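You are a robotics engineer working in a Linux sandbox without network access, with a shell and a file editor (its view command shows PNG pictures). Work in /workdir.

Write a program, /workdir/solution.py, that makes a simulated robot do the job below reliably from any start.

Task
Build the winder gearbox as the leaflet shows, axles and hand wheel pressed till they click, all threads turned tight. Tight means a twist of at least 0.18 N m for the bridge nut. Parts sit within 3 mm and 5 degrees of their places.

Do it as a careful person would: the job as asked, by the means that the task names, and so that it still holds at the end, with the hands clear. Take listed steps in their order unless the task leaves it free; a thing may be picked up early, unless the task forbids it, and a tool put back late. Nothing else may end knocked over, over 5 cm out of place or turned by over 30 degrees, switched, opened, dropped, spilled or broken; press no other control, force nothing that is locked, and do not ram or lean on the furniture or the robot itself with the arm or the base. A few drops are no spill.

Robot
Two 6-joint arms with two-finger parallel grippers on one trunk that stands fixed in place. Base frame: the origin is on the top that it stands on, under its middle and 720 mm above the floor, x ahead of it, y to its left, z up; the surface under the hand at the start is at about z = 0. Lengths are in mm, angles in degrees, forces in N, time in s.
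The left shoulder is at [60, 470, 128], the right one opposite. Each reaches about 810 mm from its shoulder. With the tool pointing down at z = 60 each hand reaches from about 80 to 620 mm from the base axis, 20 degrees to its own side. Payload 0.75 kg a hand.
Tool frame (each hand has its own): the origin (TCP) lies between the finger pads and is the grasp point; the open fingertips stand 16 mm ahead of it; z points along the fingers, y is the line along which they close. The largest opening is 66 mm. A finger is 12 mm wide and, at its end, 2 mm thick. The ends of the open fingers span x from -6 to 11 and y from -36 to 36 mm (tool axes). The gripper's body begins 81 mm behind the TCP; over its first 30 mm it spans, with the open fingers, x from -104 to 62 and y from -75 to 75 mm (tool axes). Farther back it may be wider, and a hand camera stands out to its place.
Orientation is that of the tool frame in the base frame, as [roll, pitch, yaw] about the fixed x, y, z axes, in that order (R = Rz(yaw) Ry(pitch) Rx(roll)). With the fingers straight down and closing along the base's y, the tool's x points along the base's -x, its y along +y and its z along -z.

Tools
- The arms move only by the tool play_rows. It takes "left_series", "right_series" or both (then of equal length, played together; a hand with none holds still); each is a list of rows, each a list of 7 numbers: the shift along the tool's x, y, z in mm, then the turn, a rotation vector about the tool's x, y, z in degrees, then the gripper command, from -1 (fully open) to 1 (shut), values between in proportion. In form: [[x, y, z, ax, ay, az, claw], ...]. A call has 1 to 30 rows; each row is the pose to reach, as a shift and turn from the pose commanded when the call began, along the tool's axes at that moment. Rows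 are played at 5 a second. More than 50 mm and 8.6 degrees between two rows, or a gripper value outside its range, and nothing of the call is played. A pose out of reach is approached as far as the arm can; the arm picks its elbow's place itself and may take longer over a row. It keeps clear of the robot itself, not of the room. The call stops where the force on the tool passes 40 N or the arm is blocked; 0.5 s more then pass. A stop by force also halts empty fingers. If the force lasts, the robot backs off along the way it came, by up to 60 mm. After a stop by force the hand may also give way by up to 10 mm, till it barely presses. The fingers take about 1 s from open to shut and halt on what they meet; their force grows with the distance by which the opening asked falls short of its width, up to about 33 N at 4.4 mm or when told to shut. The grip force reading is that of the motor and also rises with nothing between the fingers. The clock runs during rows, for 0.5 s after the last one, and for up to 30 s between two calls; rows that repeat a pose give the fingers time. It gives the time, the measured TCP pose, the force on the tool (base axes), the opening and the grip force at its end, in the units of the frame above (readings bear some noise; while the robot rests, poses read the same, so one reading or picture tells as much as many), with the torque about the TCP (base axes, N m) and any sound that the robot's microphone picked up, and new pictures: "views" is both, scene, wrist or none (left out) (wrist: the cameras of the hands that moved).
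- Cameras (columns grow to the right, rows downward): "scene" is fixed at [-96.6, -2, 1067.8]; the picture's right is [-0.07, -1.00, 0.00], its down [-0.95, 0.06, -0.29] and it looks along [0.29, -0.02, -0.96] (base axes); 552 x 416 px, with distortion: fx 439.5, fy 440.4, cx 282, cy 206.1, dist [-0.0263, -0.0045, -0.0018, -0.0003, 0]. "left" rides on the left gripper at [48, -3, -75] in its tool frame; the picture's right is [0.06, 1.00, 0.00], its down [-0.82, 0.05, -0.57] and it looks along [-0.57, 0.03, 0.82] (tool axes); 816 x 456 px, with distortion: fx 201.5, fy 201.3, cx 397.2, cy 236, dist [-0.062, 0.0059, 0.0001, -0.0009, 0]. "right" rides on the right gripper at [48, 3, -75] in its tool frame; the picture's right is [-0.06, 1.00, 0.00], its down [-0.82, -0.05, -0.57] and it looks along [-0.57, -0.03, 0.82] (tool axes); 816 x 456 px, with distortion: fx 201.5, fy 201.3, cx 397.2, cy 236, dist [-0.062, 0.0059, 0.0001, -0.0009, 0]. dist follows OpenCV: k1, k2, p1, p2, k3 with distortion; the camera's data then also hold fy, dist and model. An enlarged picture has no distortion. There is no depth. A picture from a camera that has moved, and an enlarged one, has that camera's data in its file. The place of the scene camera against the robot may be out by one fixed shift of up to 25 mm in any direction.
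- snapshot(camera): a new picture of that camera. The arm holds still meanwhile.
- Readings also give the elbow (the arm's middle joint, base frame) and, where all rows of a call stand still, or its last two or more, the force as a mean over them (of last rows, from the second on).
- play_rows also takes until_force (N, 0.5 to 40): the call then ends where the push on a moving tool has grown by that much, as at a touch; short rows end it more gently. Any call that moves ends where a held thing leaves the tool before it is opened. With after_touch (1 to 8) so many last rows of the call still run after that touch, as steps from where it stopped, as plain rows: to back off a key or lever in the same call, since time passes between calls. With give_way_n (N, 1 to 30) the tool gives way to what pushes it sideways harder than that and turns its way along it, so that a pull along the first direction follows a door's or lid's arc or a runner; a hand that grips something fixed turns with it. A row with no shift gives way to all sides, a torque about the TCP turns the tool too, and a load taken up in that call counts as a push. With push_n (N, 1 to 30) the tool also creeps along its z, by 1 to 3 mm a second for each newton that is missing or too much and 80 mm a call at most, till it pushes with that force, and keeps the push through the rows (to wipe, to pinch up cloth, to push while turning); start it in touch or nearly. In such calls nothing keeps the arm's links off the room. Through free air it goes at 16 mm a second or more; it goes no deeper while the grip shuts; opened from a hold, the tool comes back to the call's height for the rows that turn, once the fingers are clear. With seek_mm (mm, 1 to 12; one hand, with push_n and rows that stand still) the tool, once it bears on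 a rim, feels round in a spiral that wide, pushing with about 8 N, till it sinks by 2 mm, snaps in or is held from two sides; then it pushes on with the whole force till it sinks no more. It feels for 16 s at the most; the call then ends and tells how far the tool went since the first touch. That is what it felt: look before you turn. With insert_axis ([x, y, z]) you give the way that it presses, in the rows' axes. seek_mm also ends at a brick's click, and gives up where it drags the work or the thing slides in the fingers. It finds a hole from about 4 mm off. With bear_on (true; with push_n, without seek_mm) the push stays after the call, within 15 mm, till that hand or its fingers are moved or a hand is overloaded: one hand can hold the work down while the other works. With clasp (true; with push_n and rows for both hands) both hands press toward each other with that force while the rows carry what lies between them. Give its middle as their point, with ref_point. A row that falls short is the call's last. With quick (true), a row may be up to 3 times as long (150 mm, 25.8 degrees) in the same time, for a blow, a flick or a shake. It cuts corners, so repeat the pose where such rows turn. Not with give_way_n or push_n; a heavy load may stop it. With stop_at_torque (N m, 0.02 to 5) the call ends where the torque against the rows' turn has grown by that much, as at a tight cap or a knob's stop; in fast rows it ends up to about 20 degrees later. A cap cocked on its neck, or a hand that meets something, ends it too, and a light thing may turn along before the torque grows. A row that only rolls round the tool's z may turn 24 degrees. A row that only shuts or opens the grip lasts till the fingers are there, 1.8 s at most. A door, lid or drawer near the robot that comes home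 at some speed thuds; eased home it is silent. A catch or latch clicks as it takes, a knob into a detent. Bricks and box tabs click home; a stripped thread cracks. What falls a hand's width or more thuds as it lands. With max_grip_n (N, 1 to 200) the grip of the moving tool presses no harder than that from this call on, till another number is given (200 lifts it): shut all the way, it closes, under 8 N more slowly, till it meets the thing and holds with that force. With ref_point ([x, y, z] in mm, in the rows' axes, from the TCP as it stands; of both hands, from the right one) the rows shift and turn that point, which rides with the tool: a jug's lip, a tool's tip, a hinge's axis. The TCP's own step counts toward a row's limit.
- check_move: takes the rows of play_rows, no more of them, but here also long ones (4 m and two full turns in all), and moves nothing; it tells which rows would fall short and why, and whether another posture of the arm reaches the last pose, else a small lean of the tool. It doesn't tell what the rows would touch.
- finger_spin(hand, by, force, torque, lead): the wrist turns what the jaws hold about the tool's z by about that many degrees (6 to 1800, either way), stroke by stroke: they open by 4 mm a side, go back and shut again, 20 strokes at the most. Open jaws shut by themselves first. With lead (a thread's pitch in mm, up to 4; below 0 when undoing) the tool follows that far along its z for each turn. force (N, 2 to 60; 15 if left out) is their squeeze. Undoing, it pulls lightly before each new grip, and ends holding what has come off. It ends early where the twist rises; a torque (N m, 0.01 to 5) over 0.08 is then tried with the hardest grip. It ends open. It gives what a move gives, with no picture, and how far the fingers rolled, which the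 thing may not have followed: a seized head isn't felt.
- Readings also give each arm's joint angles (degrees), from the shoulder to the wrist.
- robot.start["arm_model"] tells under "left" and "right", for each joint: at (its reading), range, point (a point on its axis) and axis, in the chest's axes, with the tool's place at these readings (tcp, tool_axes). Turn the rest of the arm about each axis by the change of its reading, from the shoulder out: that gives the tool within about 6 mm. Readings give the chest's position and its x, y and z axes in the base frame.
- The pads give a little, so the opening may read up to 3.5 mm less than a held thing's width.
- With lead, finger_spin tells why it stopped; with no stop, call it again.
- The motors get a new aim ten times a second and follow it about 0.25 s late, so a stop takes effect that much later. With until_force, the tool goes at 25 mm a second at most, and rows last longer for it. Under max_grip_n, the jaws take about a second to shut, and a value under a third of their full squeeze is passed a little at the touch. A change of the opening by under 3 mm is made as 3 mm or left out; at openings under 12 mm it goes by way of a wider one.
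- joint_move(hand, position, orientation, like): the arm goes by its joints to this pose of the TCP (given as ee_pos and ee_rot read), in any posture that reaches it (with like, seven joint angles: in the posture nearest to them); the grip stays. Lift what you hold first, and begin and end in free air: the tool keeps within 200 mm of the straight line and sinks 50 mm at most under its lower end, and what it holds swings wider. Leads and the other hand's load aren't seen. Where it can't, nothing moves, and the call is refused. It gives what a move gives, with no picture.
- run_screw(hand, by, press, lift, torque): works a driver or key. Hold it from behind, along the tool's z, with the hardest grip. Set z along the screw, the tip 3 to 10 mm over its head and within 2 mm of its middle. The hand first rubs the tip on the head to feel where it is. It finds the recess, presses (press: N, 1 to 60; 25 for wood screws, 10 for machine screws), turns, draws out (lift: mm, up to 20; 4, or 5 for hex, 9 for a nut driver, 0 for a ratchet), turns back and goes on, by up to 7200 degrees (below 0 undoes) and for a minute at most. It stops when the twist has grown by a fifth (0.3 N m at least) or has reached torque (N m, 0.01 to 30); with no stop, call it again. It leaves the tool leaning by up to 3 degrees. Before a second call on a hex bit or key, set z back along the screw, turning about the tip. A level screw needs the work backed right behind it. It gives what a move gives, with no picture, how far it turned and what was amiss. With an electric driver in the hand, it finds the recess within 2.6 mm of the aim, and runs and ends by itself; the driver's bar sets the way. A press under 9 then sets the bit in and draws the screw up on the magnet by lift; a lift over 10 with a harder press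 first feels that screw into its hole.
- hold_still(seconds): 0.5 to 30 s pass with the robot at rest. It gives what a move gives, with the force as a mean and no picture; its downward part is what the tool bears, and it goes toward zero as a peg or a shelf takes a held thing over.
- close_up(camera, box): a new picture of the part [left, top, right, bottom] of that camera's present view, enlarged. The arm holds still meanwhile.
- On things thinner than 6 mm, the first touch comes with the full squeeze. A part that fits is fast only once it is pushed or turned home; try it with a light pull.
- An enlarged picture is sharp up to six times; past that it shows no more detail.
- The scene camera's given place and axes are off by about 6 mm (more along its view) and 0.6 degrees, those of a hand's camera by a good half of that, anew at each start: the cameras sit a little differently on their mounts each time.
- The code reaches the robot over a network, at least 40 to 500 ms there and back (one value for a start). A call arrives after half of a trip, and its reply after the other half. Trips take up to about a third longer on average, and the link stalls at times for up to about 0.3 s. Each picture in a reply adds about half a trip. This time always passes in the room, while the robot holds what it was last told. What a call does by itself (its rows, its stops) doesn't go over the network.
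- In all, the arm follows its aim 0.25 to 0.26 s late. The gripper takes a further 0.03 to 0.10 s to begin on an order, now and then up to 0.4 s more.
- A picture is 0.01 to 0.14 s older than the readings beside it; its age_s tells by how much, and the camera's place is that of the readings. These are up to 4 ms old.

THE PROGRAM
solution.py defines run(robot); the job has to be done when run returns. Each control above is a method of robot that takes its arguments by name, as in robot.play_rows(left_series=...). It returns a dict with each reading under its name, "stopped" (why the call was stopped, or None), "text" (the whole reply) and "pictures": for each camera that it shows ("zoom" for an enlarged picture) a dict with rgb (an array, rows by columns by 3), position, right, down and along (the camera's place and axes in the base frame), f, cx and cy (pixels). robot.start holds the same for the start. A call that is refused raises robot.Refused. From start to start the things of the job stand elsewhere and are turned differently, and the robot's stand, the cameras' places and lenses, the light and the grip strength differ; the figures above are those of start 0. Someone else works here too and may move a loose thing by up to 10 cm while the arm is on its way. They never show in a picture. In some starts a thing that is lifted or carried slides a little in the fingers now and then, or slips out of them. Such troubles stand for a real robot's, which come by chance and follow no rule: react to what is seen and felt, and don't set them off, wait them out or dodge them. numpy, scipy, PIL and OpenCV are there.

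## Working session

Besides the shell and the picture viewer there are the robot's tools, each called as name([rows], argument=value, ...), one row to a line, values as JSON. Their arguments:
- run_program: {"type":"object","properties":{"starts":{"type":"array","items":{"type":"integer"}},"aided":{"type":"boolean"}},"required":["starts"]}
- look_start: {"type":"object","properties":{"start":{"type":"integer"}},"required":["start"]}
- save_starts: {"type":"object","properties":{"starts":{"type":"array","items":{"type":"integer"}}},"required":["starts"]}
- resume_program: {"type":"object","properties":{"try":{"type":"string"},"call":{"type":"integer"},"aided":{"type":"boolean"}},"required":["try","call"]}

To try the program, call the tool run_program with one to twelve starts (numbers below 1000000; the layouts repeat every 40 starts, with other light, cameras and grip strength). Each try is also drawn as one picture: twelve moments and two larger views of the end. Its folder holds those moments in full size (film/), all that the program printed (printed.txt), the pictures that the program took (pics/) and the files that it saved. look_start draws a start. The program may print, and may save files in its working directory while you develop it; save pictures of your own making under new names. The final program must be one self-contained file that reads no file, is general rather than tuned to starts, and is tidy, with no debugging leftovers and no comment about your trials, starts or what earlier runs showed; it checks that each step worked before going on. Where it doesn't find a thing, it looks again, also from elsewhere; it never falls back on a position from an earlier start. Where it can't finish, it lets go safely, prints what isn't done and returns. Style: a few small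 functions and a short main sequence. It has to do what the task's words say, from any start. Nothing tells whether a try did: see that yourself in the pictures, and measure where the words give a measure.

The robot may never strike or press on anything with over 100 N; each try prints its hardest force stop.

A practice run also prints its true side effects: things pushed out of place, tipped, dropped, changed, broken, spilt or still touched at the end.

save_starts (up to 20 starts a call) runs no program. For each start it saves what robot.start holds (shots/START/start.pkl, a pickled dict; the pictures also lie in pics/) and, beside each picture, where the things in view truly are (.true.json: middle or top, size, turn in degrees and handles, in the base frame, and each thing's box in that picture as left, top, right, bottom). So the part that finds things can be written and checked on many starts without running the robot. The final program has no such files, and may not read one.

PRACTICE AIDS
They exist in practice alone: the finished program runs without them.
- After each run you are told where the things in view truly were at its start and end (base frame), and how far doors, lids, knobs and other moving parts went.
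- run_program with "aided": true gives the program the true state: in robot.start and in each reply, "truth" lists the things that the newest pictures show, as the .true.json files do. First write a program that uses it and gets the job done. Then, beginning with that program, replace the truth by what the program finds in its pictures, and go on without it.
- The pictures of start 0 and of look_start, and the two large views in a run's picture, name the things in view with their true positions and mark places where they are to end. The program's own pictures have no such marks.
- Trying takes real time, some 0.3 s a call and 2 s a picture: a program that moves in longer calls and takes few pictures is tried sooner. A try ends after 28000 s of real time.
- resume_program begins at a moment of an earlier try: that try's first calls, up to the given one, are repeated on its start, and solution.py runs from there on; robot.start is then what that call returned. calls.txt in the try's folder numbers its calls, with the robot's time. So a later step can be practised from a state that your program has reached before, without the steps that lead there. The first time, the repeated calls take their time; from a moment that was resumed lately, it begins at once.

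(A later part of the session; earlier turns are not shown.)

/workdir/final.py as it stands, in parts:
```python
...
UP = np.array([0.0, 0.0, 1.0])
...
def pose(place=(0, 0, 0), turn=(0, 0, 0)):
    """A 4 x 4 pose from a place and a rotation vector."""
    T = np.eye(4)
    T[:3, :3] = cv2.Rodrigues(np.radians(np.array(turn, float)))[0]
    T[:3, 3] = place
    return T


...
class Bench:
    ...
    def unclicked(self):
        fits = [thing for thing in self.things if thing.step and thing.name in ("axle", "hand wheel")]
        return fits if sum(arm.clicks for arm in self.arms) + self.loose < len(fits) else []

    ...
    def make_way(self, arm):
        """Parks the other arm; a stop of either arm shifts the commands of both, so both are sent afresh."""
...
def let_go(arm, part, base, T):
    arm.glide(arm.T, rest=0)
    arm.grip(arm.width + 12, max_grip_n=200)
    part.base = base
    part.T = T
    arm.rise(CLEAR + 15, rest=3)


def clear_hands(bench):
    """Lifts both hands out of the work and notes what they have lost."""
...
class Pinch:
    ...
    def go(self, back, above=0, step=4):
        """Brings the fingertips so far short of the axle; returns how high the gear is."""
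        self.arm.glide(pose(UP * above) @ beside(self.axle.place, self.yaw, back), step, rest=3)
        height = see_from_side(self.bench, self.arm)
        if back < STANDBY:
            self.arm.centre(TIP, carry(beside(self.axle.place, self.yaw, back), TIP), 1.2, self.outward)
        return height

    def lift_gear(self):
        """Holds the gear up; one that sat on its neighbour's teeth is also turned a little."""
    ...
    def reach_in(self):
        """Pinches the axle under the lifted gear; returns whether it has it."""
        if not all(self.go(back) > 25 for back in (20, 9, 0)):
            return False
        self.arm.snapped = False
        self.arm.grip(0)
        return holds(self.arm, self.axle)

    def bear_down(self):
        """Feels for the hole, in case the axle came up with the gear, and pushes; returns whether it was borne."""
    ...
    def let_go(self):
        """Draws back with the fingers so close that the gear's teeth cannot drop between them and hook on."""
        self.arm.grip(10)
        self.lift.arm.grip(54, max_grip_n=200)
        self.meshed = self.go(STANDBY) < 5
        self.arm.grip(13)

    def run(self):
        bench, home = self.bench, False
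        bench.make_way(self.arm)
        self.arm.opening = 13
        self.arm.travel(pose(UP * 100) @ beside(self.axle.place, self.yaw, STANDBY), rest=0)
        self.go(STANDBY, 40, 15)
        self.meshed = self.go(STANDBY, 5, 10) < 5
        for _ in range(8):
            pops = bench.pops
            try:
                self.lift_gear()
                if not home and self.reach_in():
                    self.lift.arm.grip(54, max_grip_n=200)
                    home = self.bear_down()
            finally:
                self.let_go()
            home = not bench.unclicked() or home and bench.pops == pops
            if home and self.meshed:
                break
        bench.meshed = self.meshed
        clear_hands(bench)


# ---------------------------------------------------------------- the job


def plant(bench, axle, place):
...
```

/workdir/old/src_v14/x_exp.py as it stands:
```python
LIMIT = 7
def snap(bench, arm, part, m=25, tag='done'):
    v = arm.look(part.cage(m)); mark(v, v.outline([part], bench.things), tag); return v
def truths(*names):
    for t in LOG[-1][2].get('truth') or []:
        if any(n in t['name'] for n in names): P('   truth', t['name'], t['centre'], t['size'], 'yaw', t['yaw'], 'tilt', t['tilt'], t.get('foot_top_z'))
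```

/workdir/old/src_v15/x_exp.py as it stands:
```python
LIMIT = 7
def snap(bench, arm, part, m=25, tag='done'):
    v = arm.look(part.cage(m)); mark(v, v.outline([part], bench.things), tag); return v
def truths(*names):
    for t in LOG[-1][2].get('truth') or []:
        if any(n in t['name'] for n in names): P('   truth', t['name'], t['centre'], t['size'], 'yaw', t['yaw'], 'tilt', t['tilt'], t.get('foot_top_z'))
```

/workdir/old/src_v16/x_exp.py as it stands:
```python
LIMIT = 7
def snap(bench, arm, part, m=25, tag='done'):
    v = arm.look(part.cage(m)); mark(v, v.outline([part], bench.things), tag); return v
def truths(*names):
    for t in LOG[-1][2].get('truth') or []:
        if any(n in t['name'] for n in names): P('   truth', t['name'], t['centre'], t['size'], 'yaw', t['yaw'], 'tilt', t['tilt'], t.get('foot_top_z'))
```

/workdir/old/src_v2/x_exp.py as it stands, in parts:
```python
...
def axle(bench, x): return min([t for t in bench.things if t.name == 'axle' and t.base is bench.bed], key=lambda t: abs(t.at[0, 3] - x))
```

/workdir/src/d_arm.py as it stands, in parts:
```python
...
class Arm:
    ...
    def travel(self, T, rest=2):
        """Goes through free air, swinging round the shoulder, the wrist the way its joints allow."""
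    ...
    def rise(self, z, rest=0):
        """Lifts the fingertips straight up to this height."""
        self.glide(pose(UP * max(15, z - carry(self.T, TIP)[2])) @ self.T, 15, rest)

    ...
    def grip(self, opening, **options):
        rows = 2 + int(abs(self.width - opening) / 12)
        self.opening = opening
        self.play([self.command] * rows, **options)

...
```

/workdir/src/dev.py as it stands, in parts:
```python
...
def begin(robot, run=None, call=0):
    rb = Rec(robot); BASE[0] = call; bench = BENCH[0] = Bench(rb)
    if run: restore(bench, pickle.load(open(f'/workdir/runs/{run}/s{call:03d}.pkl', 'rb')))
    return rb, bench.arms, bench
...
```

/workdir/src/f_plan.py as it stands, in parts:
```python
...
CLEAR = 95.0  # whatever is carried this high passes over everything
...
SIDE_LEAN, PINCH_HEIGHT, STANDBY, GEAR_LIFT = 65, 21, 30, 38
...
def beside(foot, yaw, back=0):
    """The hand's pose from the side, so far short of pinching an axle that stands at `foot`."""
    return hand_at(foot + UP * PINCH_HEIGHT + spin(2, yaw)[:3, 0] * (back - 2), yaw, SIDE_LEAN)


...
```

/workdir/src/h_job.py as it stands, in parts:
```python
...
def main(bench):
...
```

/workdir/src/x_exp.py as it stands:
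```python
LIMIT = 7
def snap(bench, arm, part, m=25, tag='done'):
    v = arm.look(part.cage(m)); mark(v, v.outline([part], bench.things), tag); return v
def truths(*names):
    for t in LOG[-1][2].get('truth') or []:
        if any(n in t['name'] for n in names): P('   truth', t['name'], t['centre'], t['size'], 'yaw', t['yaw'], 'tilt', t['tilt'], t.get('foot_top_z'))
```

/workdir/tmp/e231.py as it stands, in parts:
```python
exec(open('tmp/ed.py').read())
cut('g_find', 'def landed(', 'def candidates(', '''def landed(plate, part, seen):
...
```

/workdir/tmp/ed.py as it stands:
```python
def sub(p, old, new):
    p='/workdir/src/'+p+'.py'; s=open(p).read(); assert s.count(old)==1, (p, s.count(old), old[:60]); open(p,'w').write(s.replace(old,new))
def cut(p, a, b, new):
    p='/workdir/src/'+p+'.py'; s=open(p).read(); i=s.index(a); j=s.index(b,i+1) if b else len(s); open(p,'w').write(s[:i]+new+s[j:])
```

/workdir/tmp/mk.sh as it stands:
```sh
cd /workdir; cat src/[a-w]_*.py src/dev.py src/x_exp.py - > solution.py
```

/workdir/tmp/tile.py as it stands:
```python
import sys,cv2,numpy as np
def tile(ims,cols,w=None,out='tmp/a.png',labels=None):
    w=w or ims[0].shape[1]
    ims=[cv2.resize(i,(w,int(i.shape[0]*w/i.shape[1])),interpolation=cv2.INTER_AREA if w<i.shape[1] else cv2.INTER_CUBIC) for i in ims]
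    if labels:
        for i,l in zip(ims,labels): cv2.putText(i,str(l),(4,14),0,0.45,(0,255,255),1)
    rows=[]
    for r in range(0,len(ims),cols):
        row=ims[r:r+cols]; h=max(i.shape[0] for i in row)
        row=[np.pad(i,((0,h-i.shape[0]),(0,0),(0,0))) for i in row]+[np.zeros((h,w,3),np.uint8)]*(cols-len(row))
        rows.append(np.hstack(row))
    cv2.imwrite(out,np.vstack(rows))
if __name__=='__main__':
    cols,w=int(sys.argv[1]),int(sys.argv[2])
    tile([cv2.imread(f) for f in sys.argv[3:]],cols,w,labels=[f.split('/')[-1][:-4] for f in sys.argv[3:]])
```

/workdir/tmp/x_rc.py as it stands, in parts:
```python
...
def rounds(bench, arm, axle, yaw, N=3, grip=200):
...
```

View /workdir/runs/096_start60/film.png

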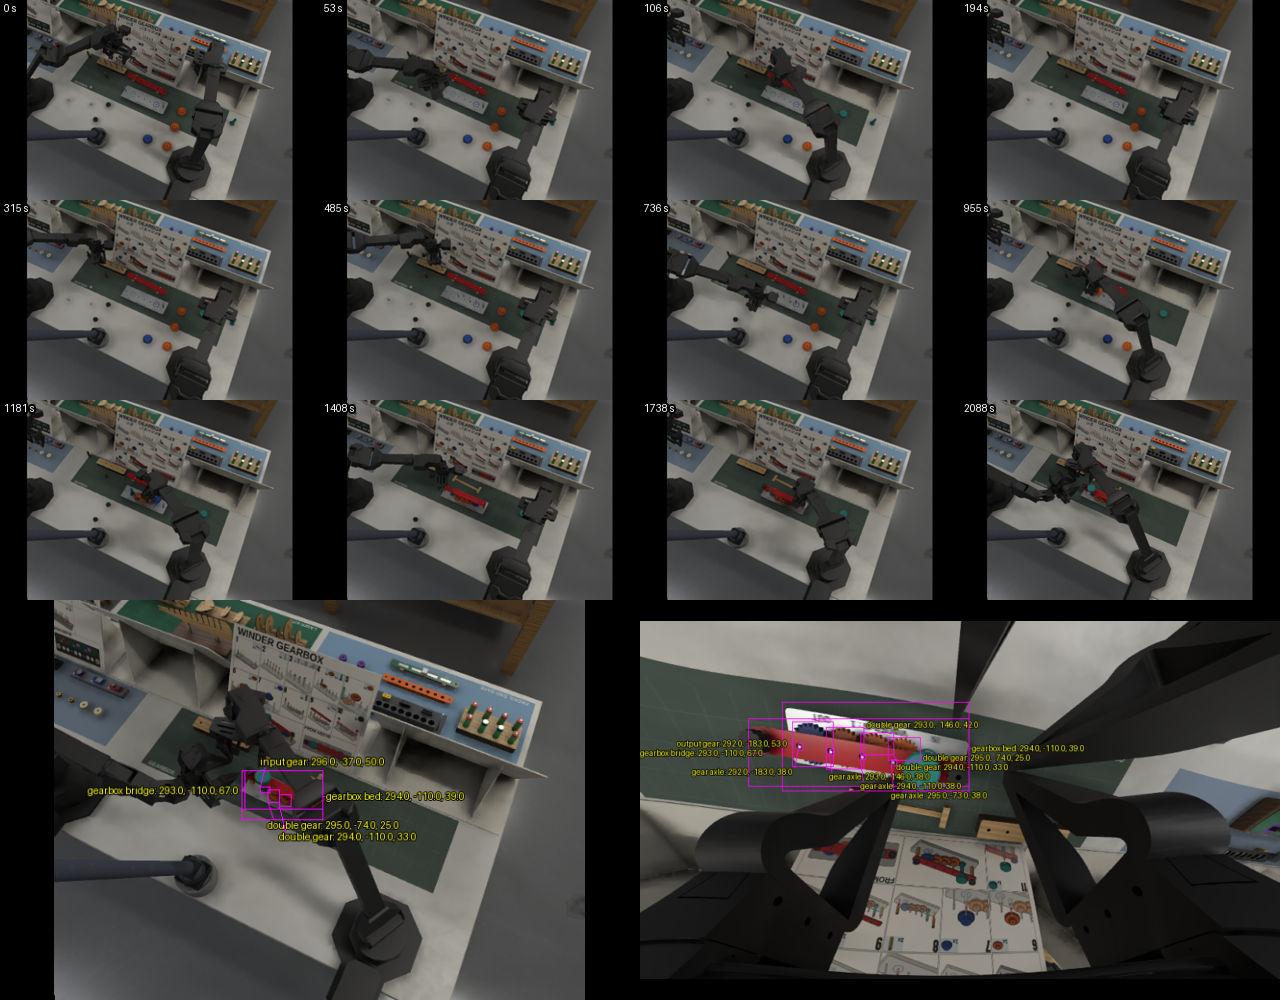

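View /workdir/runs/096_start61/film.png

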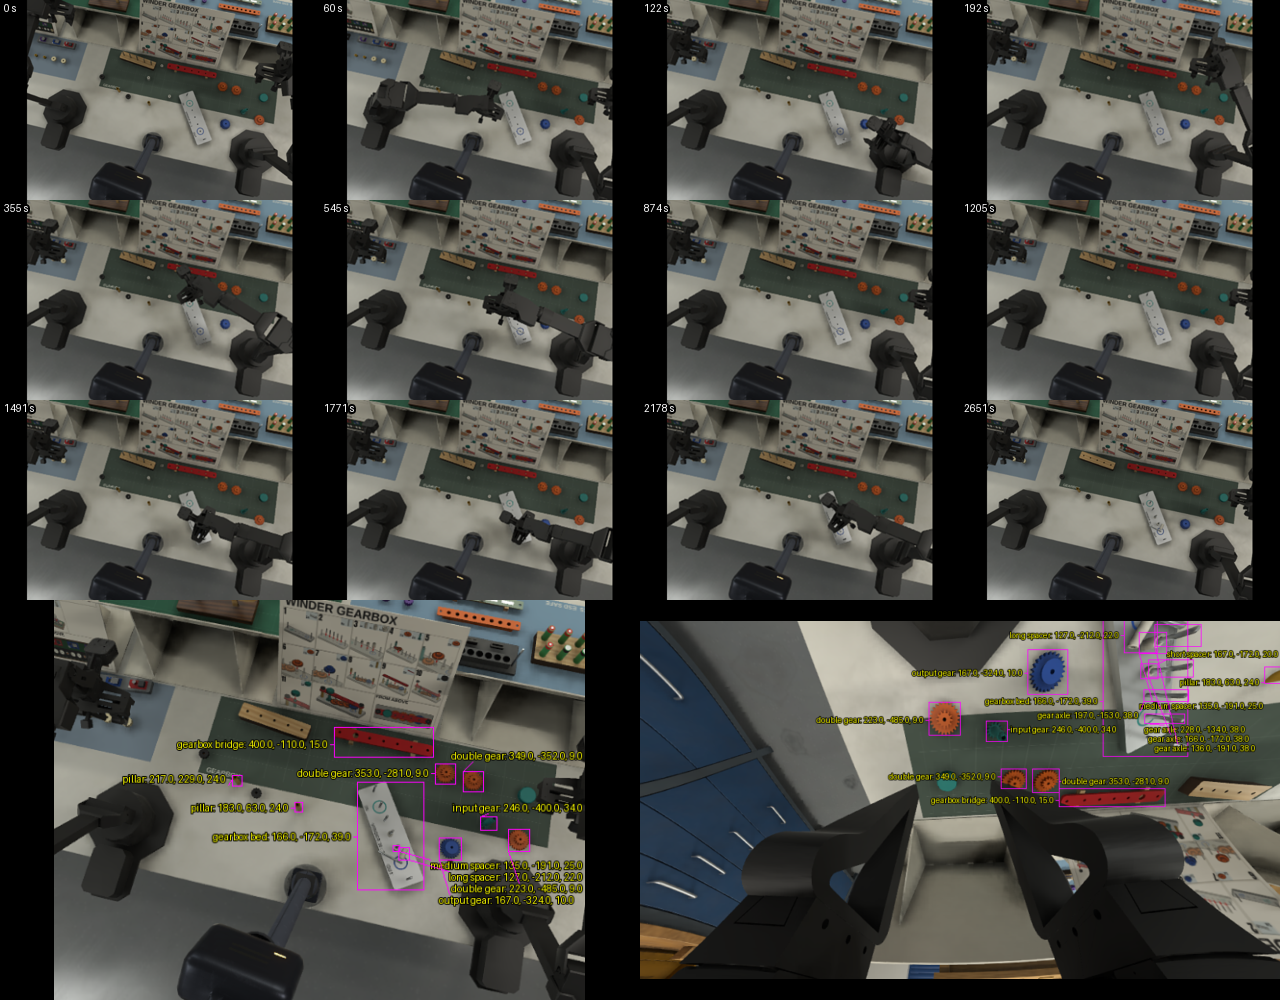

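```bash
cd /workdir && ls runs/096_start60 && tail -25 runs/096_start60/calls.txt | cut -c1-220; sed -n 60,130p runs/096_start61/calls.txt | cut -c1-200
```

```text
calls.txt
film
film.png
pics
printed.txt
solution.py
1012 2054.5 s play_rows
1013 2055.5 s play_rows
1014 2056.6 s play_rows
1015 2058.1 s play_rows
1016 2059.6 s play_rows
1017 2060.8 s play_rows
1018 2062.1 s play_rows
1019 2063.4 s play_rows
1020 2064.6 s play_rows
1021 2065.9 s play_rows
1022 2067.2 s play_rows
1023 2068.4 s play_rows
1024 2069.5 s play_rows
1025 2070.8 s play_rows
1026 2071.9 s play_rows
1027 2074.5 s play_rows
1028 2074.7 s close_up
1029 2077.0 s play_rows
1030 2078.3 s play_rows
1031 2080.8 s play_rows
1032 2082.2 s play_rows
1033 2083.5 s play_rows
1034 2085.0 s play_rows
1035 2086.0 s play_rows
1036 2088.0 s play_rows
60 165.7 s play_rows
61 166.1 s close_up
62 170.6 s play_rows
63 171.0 s close_up
64 173.1 s play_rows
65 174.3 s joint_move
66 179.4 s play_rows
67 179.8 s close_up
68 183.3 s play_rows
69 183.8 s close_up
70 187.0 s play_rows
71 187.4 s close_up
72 191.7 s play_rows
73 192.1 s close_up
74 196.5 s play_rows
75 196.9 s close_up
76 228.8 s play_rows
77 229.9 s joint_move
78 234.7 s play_rows
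79 235.1 s close_up
80 238.1 s play_rows
81 238.5 s close_up
82 244.9 s play_rows
83 246.1 s joint_move
84 251.6 s play_rows
85 252.1 s close_up
86 255.2 s play_rows
87 255.6 s close_up
88 262.1 s play_rows
89 263.3 s joint_move
90 269.3 s play_rows
91 269.7 s close_up
92 272.8 s play_rows
93 273.1 s close_up
94 283.8 s play_rows
95 286.4 s play_rows
96 286.9 s check_move
97 287.3 s close_up
98 291.3 s play_rows
99 291.8 s close_up
100 295.4 s play_rows
101 297.1 s play_rows
102 298.4 s play_rows
103 300.0 s play_rows
104 304.2 s play_rows
105 307.0 s play_rows
106 307.4 s close_up
107 311.0 s play_rows
108 312.3 s play_rows
109 313.8 s play_rows
110 315.3 s play_rows
111 316.7 s play_rows
112 318.0 s play_rows
113 320.6 s play_rows
114 322.4 s play_rows
115 323.6 s play_rows
116 325.7 s play_rows
117 328.4 s play_rows
118 335.8 s play_rows
119 337.0 s joint_move
120 341.6 s play_rows
121 342.1 s check_move
122 342.5 s close_up
123 345.9 s play_rows
124 346.3 s close_up
125 349.7 s play_rows
126 351.6 s play_rows
127 353.0 s play_rows
128 354.6 s play_rows
129 356.6 s play_rows
130 359.4 s play_rows
```

```bash
cd /workdir && cat > tmp/e232.py <<'EOF'
exec(open('tmp/ed.py').read())
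cut('h_job', '''    def run(self):
        bench, home = self.bench, False''', '''

# ---------------------------------------------------------------- the job''', '''    def rounds(self):
        bench, home = self.bench, False
        for _ in range(8):
            pops = bench.pops
            try:
                self.lift_gear()
                if not home and self.reach_in():
                    self.lift.arm.grip(54, max_grip_n=200)
                    home = self.bear_down()
            finally:
                self.let_go()
            home = not bench.unclicked() or home and bench.pops == pops
            P('RES round', home, self.meshed)
            if home and self.meshed:
                break

    def run(self):
        """The pinching hand comes first and goes last, so that the hands never cross."""
        self.bench.make_way(self.arm)
        self.arm.opening = 13
        self.arm.travel(pose(UP * 100) @ beside(self.axle.place, self.yaw, STANDBY), rest=0)
        self.go(STANDBY, 40, 15)
        self.meshed = self.go(STANDBY, 5, 10) < 5
        try:
            self.rounds()
        finally:
            self.bench.meshed = self.meshed
            self.lift.arm.rise(CLEAR + 60)
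            self.bench.make_way(self.arm)
        clear_hands(self.bench)
''')
EOF
python3 tmp/e232.py; ls runs/096_start61/pics | grep png | wc -l; ls runs/096_start61/pics | grep png | sed -n 40,140p | tr '\n' ' '; grep -c close_up runs/096_start61/calls.txt; awk '{t=$2; if (t-p>20) print $0, t-p; p=t}' runs/096_start61/calls.txt
```

```text
267
1037_zoom.png 1040_zoom.png 1042_zoom.png 1049_zoom.png 104_zoom.png 1057_zoom.png 1059_zoom.png 1074_zoom.png 1076_zoom.png 1083_zoom.png 1093_zoom.png 1095_zoom.png 109_zoom.png 1102_zoom.png 1112_zoom.png 111_zoom.png 116_zoom.png 118_zoom.png 123_zoom.png 125_zoom.png 133_zoom.png 151_zoom.png 153_zoom.png 161_zoom.png 176_zoom.png 179_zoom.png 181_zoom.png 183_zoom.png 185_zoom.png 191_zoom.png 202_zoom.png 204_zoom.png 206_zoom.png 208_zoom.png 210_zoom.png 216_zoom.png 232_zoom.png 239_zoom.png 242_zoom.png 244_zoom.png 246_zoom.png 248_zoom.png 252_zoom.png 255_zoom.png 257_zoom.png 259_zoom.png 261_zoom.png 266_zoom.png 268_zoom.png 272_zoom.png 274_zoom.png 279_zoom.png 281_zoom.png 286_zoom.png 288_zoom.png 290_zoom.png 292_zoom.png 296_zoom.png 298_zoom.png 301_zoom.png 304_zoom.png 311_zoom.png 313_zoom.png 315_zoom.png 317_zoom.png 319_zoom.png 324_zoom.png 326_zoom.png 328_zoom.png 330_zoom.png 332_zoom.png 337_zoom.png 339_zoom.png 343_zoom.png 345_zoom.png 349_zoom.png 352_zoom.png 356_zoom.png 358_zoom.png 360_zoom.png 362_zoom.png 367_zoom.png 369_zoom.png 371_zoom.png 373_zoom.png 376_zoom.png 378_zoom.png 385_zoom.png 388_zoom.png 390_zoom.png 392_zoom.png 394_zoom.png 398_zoom.png 400_zoom.png 402_zoom.png 404_zoom.png 406_zoom.png 411_zoom.png 413_zoom.png 417_zoom.png 419_zoom.png 264
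76 228.8 s play_rows 31.9
224 590.3 s play_rows 31.9
290 785.9 s play_rows 32
308 851.2 s play_rows 21.4
360 994.4 s play_rows 32.9
378 1061.5 s play_rows 22.2
426 1205.1 s play_rows 32.1
444 1272.5 s play_rows 22.1
491 1404.3 s play_rows 32
592 1681.2 s play_rows 32
```

```bash
cd /workdir && sh tmp/mk.sh <<'EOF'
LIMIT = 4
@guarded
def run(robot):
    rb, arms, bench = begin(robot)
    main(bench)
EOF
python3 tmp/lint.py | grep -v "unused local" | head -1
```

```text
undefined top above
```

run_program(starts=[60,61], aided=true)

```text
start 60: the program ran to its end; ended at 1725 s after 855 calls; force stops 0; side effects: none; picture: runs/097_start60/film.png
truly, at the start (base frame, mm): gearbox bed middle [295.0, -110.0, 39.0], turned -90.0 degrees; short spacer middle [237.0, 205.0, 4.0], turned 138.0 degrees; medium spacer middle [150.0, 148.0, 9.0], turned -134.0 degrees; long spacer middle [116.0, 276.0, 13.0], turned 118.0 degrees; input gear middle [372.0, -594.0, 34.0], turned -46.0 degrees; double gear middle [321.0, -324.0, 9.0], turned 41.0 degrees; double gear middle [114.0, -331.0, 9.0], turned -146.0 degrees; double gear middle [223.0, -326.0, 9.0], turned 6.0 degrees; output gear middle [106.0, -225.0, 10.0], turned -30.0 degrees; pillar middle [334.0, 159.0, 24.0], turned 166.0 degrees; pillar middle [415.0, 333.0, 24.0], turned 56.0 degrees; gearbox bridge middle [390.0, -76.0, 15.0], turned -94.0 degrees; gear axle middle [405.0, 241.0, 38.0], turned -90.0 degrees; gear axle middle [405.0, 203.0, 38.0], turned -90.0 degrees; gear axle middle [405.0, 165.0, 38.0], turned -90.0 degrees; gear axle middle [405.0, 127.0, 38.0], turned -90.0 degrees
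truly, at the end (base frame, mm): gearbox bed middle [293.0, -110.0, 39.0], turned -90.0 degrees; short spacer middle [294.0, -110.0, 20.0], turned 138.0 degrees; long spacer middle [293.0, -183.0, 29.0], turned 118.0 degrees; input gear middle [293.0, -37.0, 50.0], turned 66.0 degrees; double gear middle [293.0, -74.0, 25.0], turned 102.0 degrees; double gear middle [293.0, -146.0, 42.0], turned -155.0 degrees; double gear middle [293.0, -110.0, 33.0], turned 39.0 degrees; output gear middle [294.0, -183.0, 53.0], turned -42.0 degrees; pillar middle [293.0, 5.0, 40.0], turned 154.0 degrees; pillar middle [294.0, -225.0, 40.0], turned -179.0 degrees; gearbox bridge middle [293.0, -110.0, 67.0], turned -90.0 degrees; gear axle middle [293.0, -183.0, 38.0], turned -77.0 degrees; gear axle middle [293.0, -146.0, 38.0], turned -87.0 degrees; gear axle middle [293.0, -110.0, 38.0], turned -120.0 degrees; gear axle middle [293.0, -73.0, 38.0], turned -97.0 degrees; gear axle middle [293.0, -37.0, 38.0], turned -120.0 degrees
The gearbox is built.

start 61: the program ran to its end; ended at 1364 s after 595 calls; force stops 0; side effects: none; picture: runs/097_start61/film.png
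truly, at the start (base frame, mm): gearbox bed middle [167.0, -171.0, 39.0], turned -148.0 degrees; short spacer middle [396.0, 47.0, 4.0], turned 163.0 degrees; medium spacer middle [243.0, -27.0, 9.0], turned 172.0 degrees; long spacer middle [312.0, 97.0, 13.0], turned -64.0 degrees; input gear middle [246.0, -400.0, 34.0], turned 83.0 degrees; double gear middle [353.0, -281.0, 9.0], turned -88.0 degrees; double gear middle [223.0, -485.0, 9.0], turned -8.0 degrees; double gear middle [349.0, -352.0, 9.0], turned -100.0 degrees; output gear middle [167.0, -324.0, 10.0], turned -140.0 degrees; pillar middle [217.0, 229.0, 24.0], turned -2.0 degrees; pillar middle [183.0, 63.0, 24.0], turned -133.0 degrees; gearbox bridge middle [400.0, -110.0, 15.0], turned -90.0 degrees; gear axle middle [404.0, 250.0, 38.0], turned -98.0 degrees; gear axle middle [399.0, 212.0, 38.0], turned -98.0 degrees; gear axle middle [394.0, 174.0, 38.0], turned -98.0 degrees; gear axle middle [389.0, 137.0, 38.0], turned -98.0 degrees
truly, at the end (base frame, mm): 
Setback: the axle does not go down
Setback: the axle is not in its hole
Setback: the long spacer is not on its seat
Not done: fitting the long spacer, fitting the input gear, fitting the double gear, fitting the double gear, fitting the double gear, fitting the output gear, fitting the pillar, fitting the pillar, fitting the bridge, fitting the nut, fitting the nut, fitting the hand wheel, clicking every axle and the hand wheel home
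```

```bash
cd /workdir; grep -vE "centre|fit |bear" runs/097_start61/out.txt | cut -c1-190 | sed -n 1,175p
```

```text
[5] rings []
[7] rings [-72.7]
[9] rings []
[11] rings []
[13] rings []
[17] rings [-72.7]
[19] rings [-72.7, 72.7]
[24] rings [72.7, -72.7]
[26] rings [72.7]
[29] rings [-72.7]
[31] rings [-72.7, 72.7]
[34] rings [-72.7]
[40] rings [72.7, -72.7]
[42] rings [-72.7, 72.7]
[45] rings [72.7]
[47] rings [72.7, -72.7]
[50] rings [-72.7, 72.7]
[50] calibrated [0.96 0.91 0.92 0.9  0.97 0.89 0.87 0.91 0.8  0.94] [-0.7   0.58 -0.23  2.29 -0.83 -0.99] [-0.27 -0.13  0.12  1.62 -1.66  0.91] [ 169.63 -170.52    0.     -0.     -0.   -147.
[75] bed there 0.90
[75] found rack 0.57 [397.56 176.74   0.  ] -97.00
[75] found bridge 0.69 [ 405.13 -105.38   12.  ] -89.70
[75] found double gear 0.48 [ 231.5  -480.71    0.  ] 7.50
[75] found double gear 0.41 [ 359.71 -277.42    0.  ] 18.75
[75] found double gear 0.32 [ 356.71 -348.62    0.  ] 7.50
[75] found output gear 0.52 [ 172.68 -321.15    0.  ] 11.25
[75] found hand wheel 0.57 [ 346.88 -483.23    0.  ] 0.00
[75] found input gear 0.38 [ 254.   -395.21    0.  ] 7.50
[75] found pillar 0.71 [184.01  64.18   0.  ] 0.00
[75] found pillar 0.47 [219.4  228.09   0.  ] 0.00
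[75] found nut 0.67 [201.13 175.62   0.  ] 0.00
[75] found nut 0.60 [272.33 334.62   0.  ] 22.50
[75] found long spacer 0.70 [314.67  99.84   0.  ] 0.00
[81] confirm [314.96  97.25  -1.38]
[81] found medium spacer 0.79 [244.73 -24.42   0.  ] 0.00
[87] confirm [245.6  -25.85   0.63]
[87] found short spacer 0.63 [400.65  48.84   0.  ] 0.00
[93] confirm [399.04  47.56  -0.27]
[93] ===== Step(name='axle', x=72.7, z=6.0, entry=16.0) t 269.50
[93] move axle [388.3 101.3   6. ] 6.07 left (24, 210, 120) False
[96] unhindered 6 0
[101] gripped 4.70 [ 1.52 -0.3  26.99]
[106] held 0.60 0.56 [-0.   -0.08  0.01] [ 0.05  0.19 -0.93]
[106]   bed 0.92
[109] enter [-1.12 -0.98  9.41  0.07  0.08] F [-2.7, 9.9, 5.9] w 4.30
[110] coax [-0.65 -2.26  9.32 -0.22 -0.02] F [-0.8, 0.7, 6.4] w 4.70
[112] held 0.55 0.48 [-0.03  0.04  0.01] [-0.02 -0.04 -0.  ]
[112]   bed 0.93
[114] enter [ 0.21  0.72  3.99  0.99 -0.11] F [-4.2, 14.0, -1.3] w 4.70
[117] move axle [ 230.57 -131.85    5.61] 0.05 right (0, 225, 255) True
[121] unhindered 6 0
[126] gripped 4.70 [ 0.15 -0.78 26.8 ]
[128] ===== held t 353.20
[131] held 0.52 0.42 [ 0.05 -0.03 -0.  ] [ 0.18 -0.05  0.01]
[131]   bed 0.84
[134] enter [ 0.52 -0.33  7.56 -0.89  0.49] F [-1.0, -4.8, 11.3] w 4.70
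[135] coax [ 1.69  1.43  6.97 -0.57  0.25] F [0.9, -1.3, 12.2] w 4.70
[136] coax [ 2.63  2.63  6.38 -0.25  0.01] F [-0.1, -0.5, 12.3] w 4.70
[137] down [ 5.72  6.57  4.17  1.33 -1.06] F [1.5, 8.2, 14.2] w 4.70
[137] SLIP? the axle does not go down 4.70
[137] TROUBLE the axle does not go down
[151] bed there 0.87
[151] ===== Step(name='axle', x=72.7, z=6.0, entry=16.0) t 404.00
[151] ===== held t 404.00
[156] held 0.32 0.14 [-0.11  0.05  0.01] [-0.56  0.01 -0.02]
[156]   bed 0.83
[165] enter [-0.88 -1.2   5.   -1.56  0.89] F [-1.2, -5.8, 3.9] w 4.70
[166] down [ 1.51  1.85  3.6   0.65 -0.53] F [-0.4, 6.3, 5.8] w 4.70
[171] click False 21.12 [2.0, 2.9, 17.2] [ 0.85  1.45 24.57]
[171] SLIP? the axle is not in its hole 4.70
[171] TROUBLE the axle is not in its hole
[185] bed there 0.90
[185] ===== Step(name='axle', x=72.7, z=6.0, entry=16.0) t 471.30
[185] ===== held t 471.30
[190] held 0.35 0.16 [-0.17  0.04 -0.01] [ 1.42  0.14 -0.01]
[190]   bed 0.82
[195] enter [-1.61 -1.66  3.51 -1.58  1.11] F [-1.1, -2.0, 1.4] w 4.70
[196] down [ 0.2  -0.85  1.1  -0.04 -0.18] F [-0.3, 6.6, 0.8] w 4.70
[201] click False 19.63 [2.2, 4.7, 15.2] [ 1.    3.17 23.79]
[205]   bed 0.67
[205] seated 0.26
[205] ===== click t 508.10
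[205] press axle 72.70 right 255
[207]   bed 0.66
[207] leaning [-3.6 -6.4 -0. ]
[212] click False 5.95 [0.7, 0.1, 3.4] [-3.35 -6.99 -1.25]
[218] pushed [ 3.47 -0.8  10.52]
[220] press axle 72.70 right 255
[222]   bed 0.65
[222] leaning [-6. -6. -0.]
[226] click False 8.09 [0.0, -0.3, 2.5] [-6.52 -7.43 -0.43]
[232] pushed [ 2.81 -0.66  9.51]
[234] press axle 72.70 right 255
[236]   bed 0.67
[236] leaning [ 2.  -6.4  0. ]
[242] click False 5.94 [0.5, 0.3, 3.1] [ 1.99 -7.46 -0.13]
[248] pushed [ 3.28 -0.56  8.9 ]
[250] press axle 72.70 right 255
[252]   bed 0.70
[252] leaning [-5.6 -6.4 -0. ]
[258] click False 6.53 [-0.4, -0.5, 2.3] [-5.3  -5.78 -0.91]
[264] pushed [2.33 0.7  9.82]
[266] TROUBLE loose
[266] ===== Step(name='axle', x=36.35, z=6.0, entry=16.0) t 611.90
[266] move axle [391.84 137.41   4.19] 6.17 left (24, 210, 120) False
[270] unhindered 6 0
[275] gripped 4.70 [ 0.68  0.12 25.88]
[280] held 0.57 0.57 [ 0.03 -0.12 -0.01] [ 0.62  0.13 -0.92]
[280]   bed 0.83
[282] enter [0.18 0.05 6.18 0.41 0.08] F [0.6, -2.2, 4.9] w 4.30
[285] move axle [ 230.63 -132.65    5.76] 0.04 right (0, 225, 240) True
[289] unhindered 6 0
[294] gripped 4.70 [-0.1  -0.05 26.53]
[296] ===== held t 684.30
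[299] held 0.51 0.54 [ 0.21 -0.05 -0.01] [ 0.18 -0.2   1.01]
[299]   bed 0.53
[302] enter [-0.21 -1.2   4.61 -1.45  0.27] F [-0.8, -3.1, 3.1] w 4.70
[303] down [-0.22 -0.6  -0.23  0.02 -0.11] F [0.6, 9.3, -2.5] w 4.70
[306] heard: snap
[306] click True 13.19 [0.5, -0.4, 10.2] [ 0.31 -0.04 25.33]
[310]   bed 0.68
[310] seated 1.64
[310] ===== Step(name='axle', x=0.0, z=6.0, entry=16.0) t 709.10
[310] move axle [396.9  176.39   4.37] 6.09 left (24, 210, 120) False
[314] unhindered 6 0
[319] gripped 4.70 [ 0.76 -0.68 25.92]
[324] held 0.57 0.58 [ 0.1  -0.04 -0.05] [ 0.31  0.06 -0.06]
[324]   bed 0.79
[328] enter [-0.23  0.46  6.41  0.47  0.38] F [-2.4, 11.5, 1.5] w 4.70
[331] move axle [ 230.83 -132.67    5.79] 0.03 right (0, 225, 240) True
[335] unhindered 6 0
[340] gripped 4.70 [-0.33 -0.14 25.66]
[342] ===== held t 785.00
[345] held 0.53 0.53 [ 0.27 -0.07 -0.01] [-0.07 -0.13  0.01]
[345]   bed 0.72
[351] enter [-0.08 -1.22  4.   -1.35  0.4 ] F [-0.6, -2.0, 2.0] w 4.70
[352] down [-0.13 -0.53 -0.1   0.18  0.1 ] F [2.1, 7.2, -1.8] w 4.70
[353] heard: snap
[353] click True 4.96 [-0.7, -2.9, 4.2] [ 0.16 -0.63 24.46]
[357]   bed 0.75
[357] seated 1.61
[357] ===== Step(name='axle', x=-36.35, z=6.0, entry=16.0) t 810.00
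[357] move axle [406.73 252.58   4.52] 5.77 left (24, 135, 90) True
[361] unhindered 6 0
[366] gripped 4.30 [-0.01  0.13 26.33]
[368] ===== held t 834.40
[371] held 0.63 0.69 [ 0.1   0.05 -0.04] [0.02 0.03 0.11]
[371]   bed 0.68
[373] enter [ 0.07  0.1   7.35  0.44 -0.03] F [-0.3, 2.3, 2.7] w 4.70
[374] coax [ 0.43  0.58  2.44  0.58 -0.01] F [-3.3, 13.2, 1.6] w 4.70
[375] down [ 0.16 -0.15  0.33  0.06 -0.18] F [5.5, -17.8, 1.3] w 4.70
[379] heard: snap
[379] click True 9.89 [-0.9, 6.5, 9.5] [-0.14  0.33 25.13]
[383]   bed 0.69
[383] seated 1.69
[383] ===== Step(name='axle', x=-72.7, z=6.0, entry=16.0) t 864.20
[383] move axle [402.98 215.7    5.06] 6.29 left (24, 135, 120) True
[385] unhindered 6 0
[390] gripped 4.30 [-0.93 -0.02 25.55]
[392] ===== held t 884.50
[395] held 0.57 0.58 [ 0.18 -0.07 -0.08] [0.11 0.01 0.04]
[395]   bed 0.73
[403] enter [ 0.79  0.43  4.1   0.47 -0.28] F [-0.8, -0.6, 3.3] w 4.70
[404] down [-0.   -0.85  0.41 -0.19  0.02] F [2.9, -10.8, 6.4] w 4.70
[408] heard: snap
[408] click True 9.33 [-1.1, 9.4, 9.9] [ 0.02 -0.26 24.21]
[412]   bed 0.80
[412] seated 1.68
[412] ===== Step(name='short spacer', x=0, z=16, entry=70) t 919.60
[412] move short spacer [399.04  47.56  -0.27] 1.61 left (0, 30, 105) False
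[414] unhindered 6 0
[419] gripped 11.50 [-0.07  0.27  4.02]
[424] held 0.50 0.50 [ 0.   -0.03  0.  ] [ 0.03  0.08 -0.01]
[429] move short spacer [195.   0.   0.] 0.15 right (0, 255, 210) True
[433] unhindered 6 0
[438] gripped 12.20 [-0.07 -0.09  2.62]
```

```bash
cd /workdir/runs/097_start61 && ls m1[3-9]* m20* | tr '\n' ' '; grep -E "^\[(12[6-9]|13[0-7]|15[1-9]|16[0-9]|17[01]|18[5-9]|19[0-9]|20[0-5])\]" out.txt | cut -c1-200; cd /workdir; python3 tmp/tile.py 2 816 runs/097_start61/m131_held.jpg runs/097_start61/m131_see_bed.jpg runs/097_start61/m156_held.jpg runs/097_start61/m190_held.jpg runs/097_start61/m205_see_bed.jpg runs/097_start61/m207_see_bed.jpg
```

```text
m131_held.jpg m131_see_bed.jpg m131_see_held.jpg m156_held.jpg m156_see_bed.jpg m156_see_held.jpg m190_held.jpg m190_see_bed.jpg m190_see_held.jpg m205_see_bed.jpg m207_see_bed.jpg [126] gripped 4.70 [ 0.15 -0.78 26.8 ]
[128] ===== held t 353.20
[131]   fit see_held 126 0.83 [-0.07 -0.17 -0.01  0.  ]
[131] held 0.52 0.42 [ 0.05 -0.03 -0.  ] [ 0.18 -0.05  0.01]
[131]   fit see_bed 499 0.77 [ 0.63  1.55 -0.11  0.17]
[131]   bed 0.84
[132]   centre [ 1.05 -2.68]
[133]   centre [ 0.4  -0.03]
[134] enter [ 0.52 -0.33  7.56 -0.89  0.49] F [-1.0, -4.8, 11.3] w 4.70
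[135] coax [ 1.69  1.43  6.97 -0.57  0.25] F [0.9, -1.3, 12.2] w 4.70
[136] coax [ 2.63  2.63  6.38 -0.25  0.01] F [-0.1, -0.5, 12.3] w 4.70
[137] down [ 5.72  6.57  4.17  1.33 -1.06] F [1.5, 8.2, 14.2] w 4.70
[137] SLIP? the axle does not go down 4.70
[137] TROUBLE the axle does not go down
[151] bed there 0.87
[151] ===== Step(name='axle', x=72.7, z=6.0, entry=16.0) t 404.00
[151] ===== held t 404.00
[156]   fit see_held 125 0.54 [ 0.02  0.05  0.02 -0.01]
[156] held 0.32 0.14 [-0.11  0.05  0.01] [-0.56  0.01 -0.02]
[156]   fit see_bed 493 0.71 [ 0.07  0.   -0.13  0.04]
[156]   bed 0.83
[157]   centre [-0.22 -1.66]
[158]   centre [-0.38 -1.18]
[159]   centre [-0.39 -1.05]
[160]   centre [-0.43 -0.89]
[161]   centre [1.   0.67]
[162]   centre [-0.34 -0.93]
[163]   centre [0.89 0.57]
[164]   centre [-0.14  0.65]
[165] enter [-0.88 -1.2   5.   -1.56  0.89] F [-1.2, -5.8, 3.9] w 4.70
[166] down [ 1.51  1.85  3.6   0.65 -0.53] F [-0.4, 6.3, 5.8] w 4.70
[167]   bear 5.91 [-0.01 -0.01  0.03 -0.01 -0.12 -0.  ] [-0.5, -3.3, 9.9] [-0.21, 0.08, -0.08] [-0.31 -1.04 26.67]
[168]   bear 11.82 [-0.06  0.38 -0.23  0.01  0.05 -0.06] [0.1, -2.7, 12.5] [0.0, 0.06, -0.04] [ 0.09 -0.29 25.87]
[169]   bear 10.99 [-0.    0.05  0.01 -0.01 -0.16  0.01] [1.7, 2.3, 13.6] [-0.16, 0.01, 0.02] [ 0.2   0.14 25.58]
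[170]   bear 15.21 [ 0.06  0.15 -0.1  -0.12 -0.05  0.13] [0.9, 3.0, 15.2] [-0.02, 0.13, 0.01] [ 0.42  0.72 25.27]
[171]   bear 21.12 [-0.05  0.16 -0.02 -0.01 -0.25 -0.04] [2.0, 2.9, 17.2] [0.12, 0.07, 0.01] [ 0.85  1.45 24.57]
[171] click False 21.12 [2.0, 2.9, 17.2] [ 0.85  1.45 24.57]
[171] SLIP? the axle is not in its hole 4.70
[171] TROUBLE the axle is not in its hole
[185] bed there 0.90
[185] ===== Step(name='axle', x=72.7, z=6.0, entry=16.0) t 471.30
[185] ===== held t 471.30
[190]   fit see_held 129 0.53 [-0.06  0.15  0.01  0.01]
[190] held 0.35 0.16 [-0.17  0.04 -0.01] [ 1.42  0.14 -0.01]
[190]   fit see_bed 491 0.72 [-0.03 -0.23 -0.03  0.02]
[190]   bed 0.82
[191]   centre [ 0.23 -2.4 ]
[192]   centre [ 0.34 -1.52]
[193]   centre [ 0.14 -0.92]
[194]   centre [0.13 0.33]
[195] enter [-1.61 -1.66  3.51 -1.58  1.11] F [-1.1, -2.0, 1.4] w 4.70
[196] down [ 0.2  -0.85  1.1  -0.04 -0.18] F [-0.3, 6.6, 0.8] w 4.70
[197]   bear 5.97 [-0.   -0.03  0.01  0.    0.02 -0.  ] [-0.9, -3.5, 7.4] [0.05, 0.03, 0.01] [ 0.02  0.33 26.88]
[198]   bear 11.93 [-0.    0.05  0.01 -0.01 -0.16  0.01] [-0.3, -0.1, 10.8] [-0.11, -0.04, -0.1] [ 0.13  0.76 26.58]
[199]   bear 16.21 [-0.09  0.24 -0.03 -0.01 -0.21 -0.07] [0.4, 0.0, 14.3] [-0.17, 0.16, -0.05] [ 0.66  1.26 25.59]
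[200]   bear 18.78 [-0.01  0.32 -0.1  -0.02 -0.32 -0.09] [1.1, 1.8, 13.0] [0.18, -0.06, -0.06] [ 0.99  2.57 24.49]
[201]   bear 19.63 [ 0.02  0.2  -0.06 -0.   -0.14  0.03] [2.2, 4.7, 15.2] [-0.08, 0.02, -0.06] [ 1.    3.17 23.79]
[201] click False 19.63 [2.2, 4.7, 15.2] [ 1.    3.17 23.79]
[205]   fit see_bed 588 0.65 [ 0.17 -0.64 -0.22  0.04]
[205]   fit see_bed 588 0.65 [ 0.17 -0.64 -0.22  0.04]
[205]   bed 0.67
[205] seated 0.26
[205] ===== click t 508.10
[205] press axle 72.70 right 255
```

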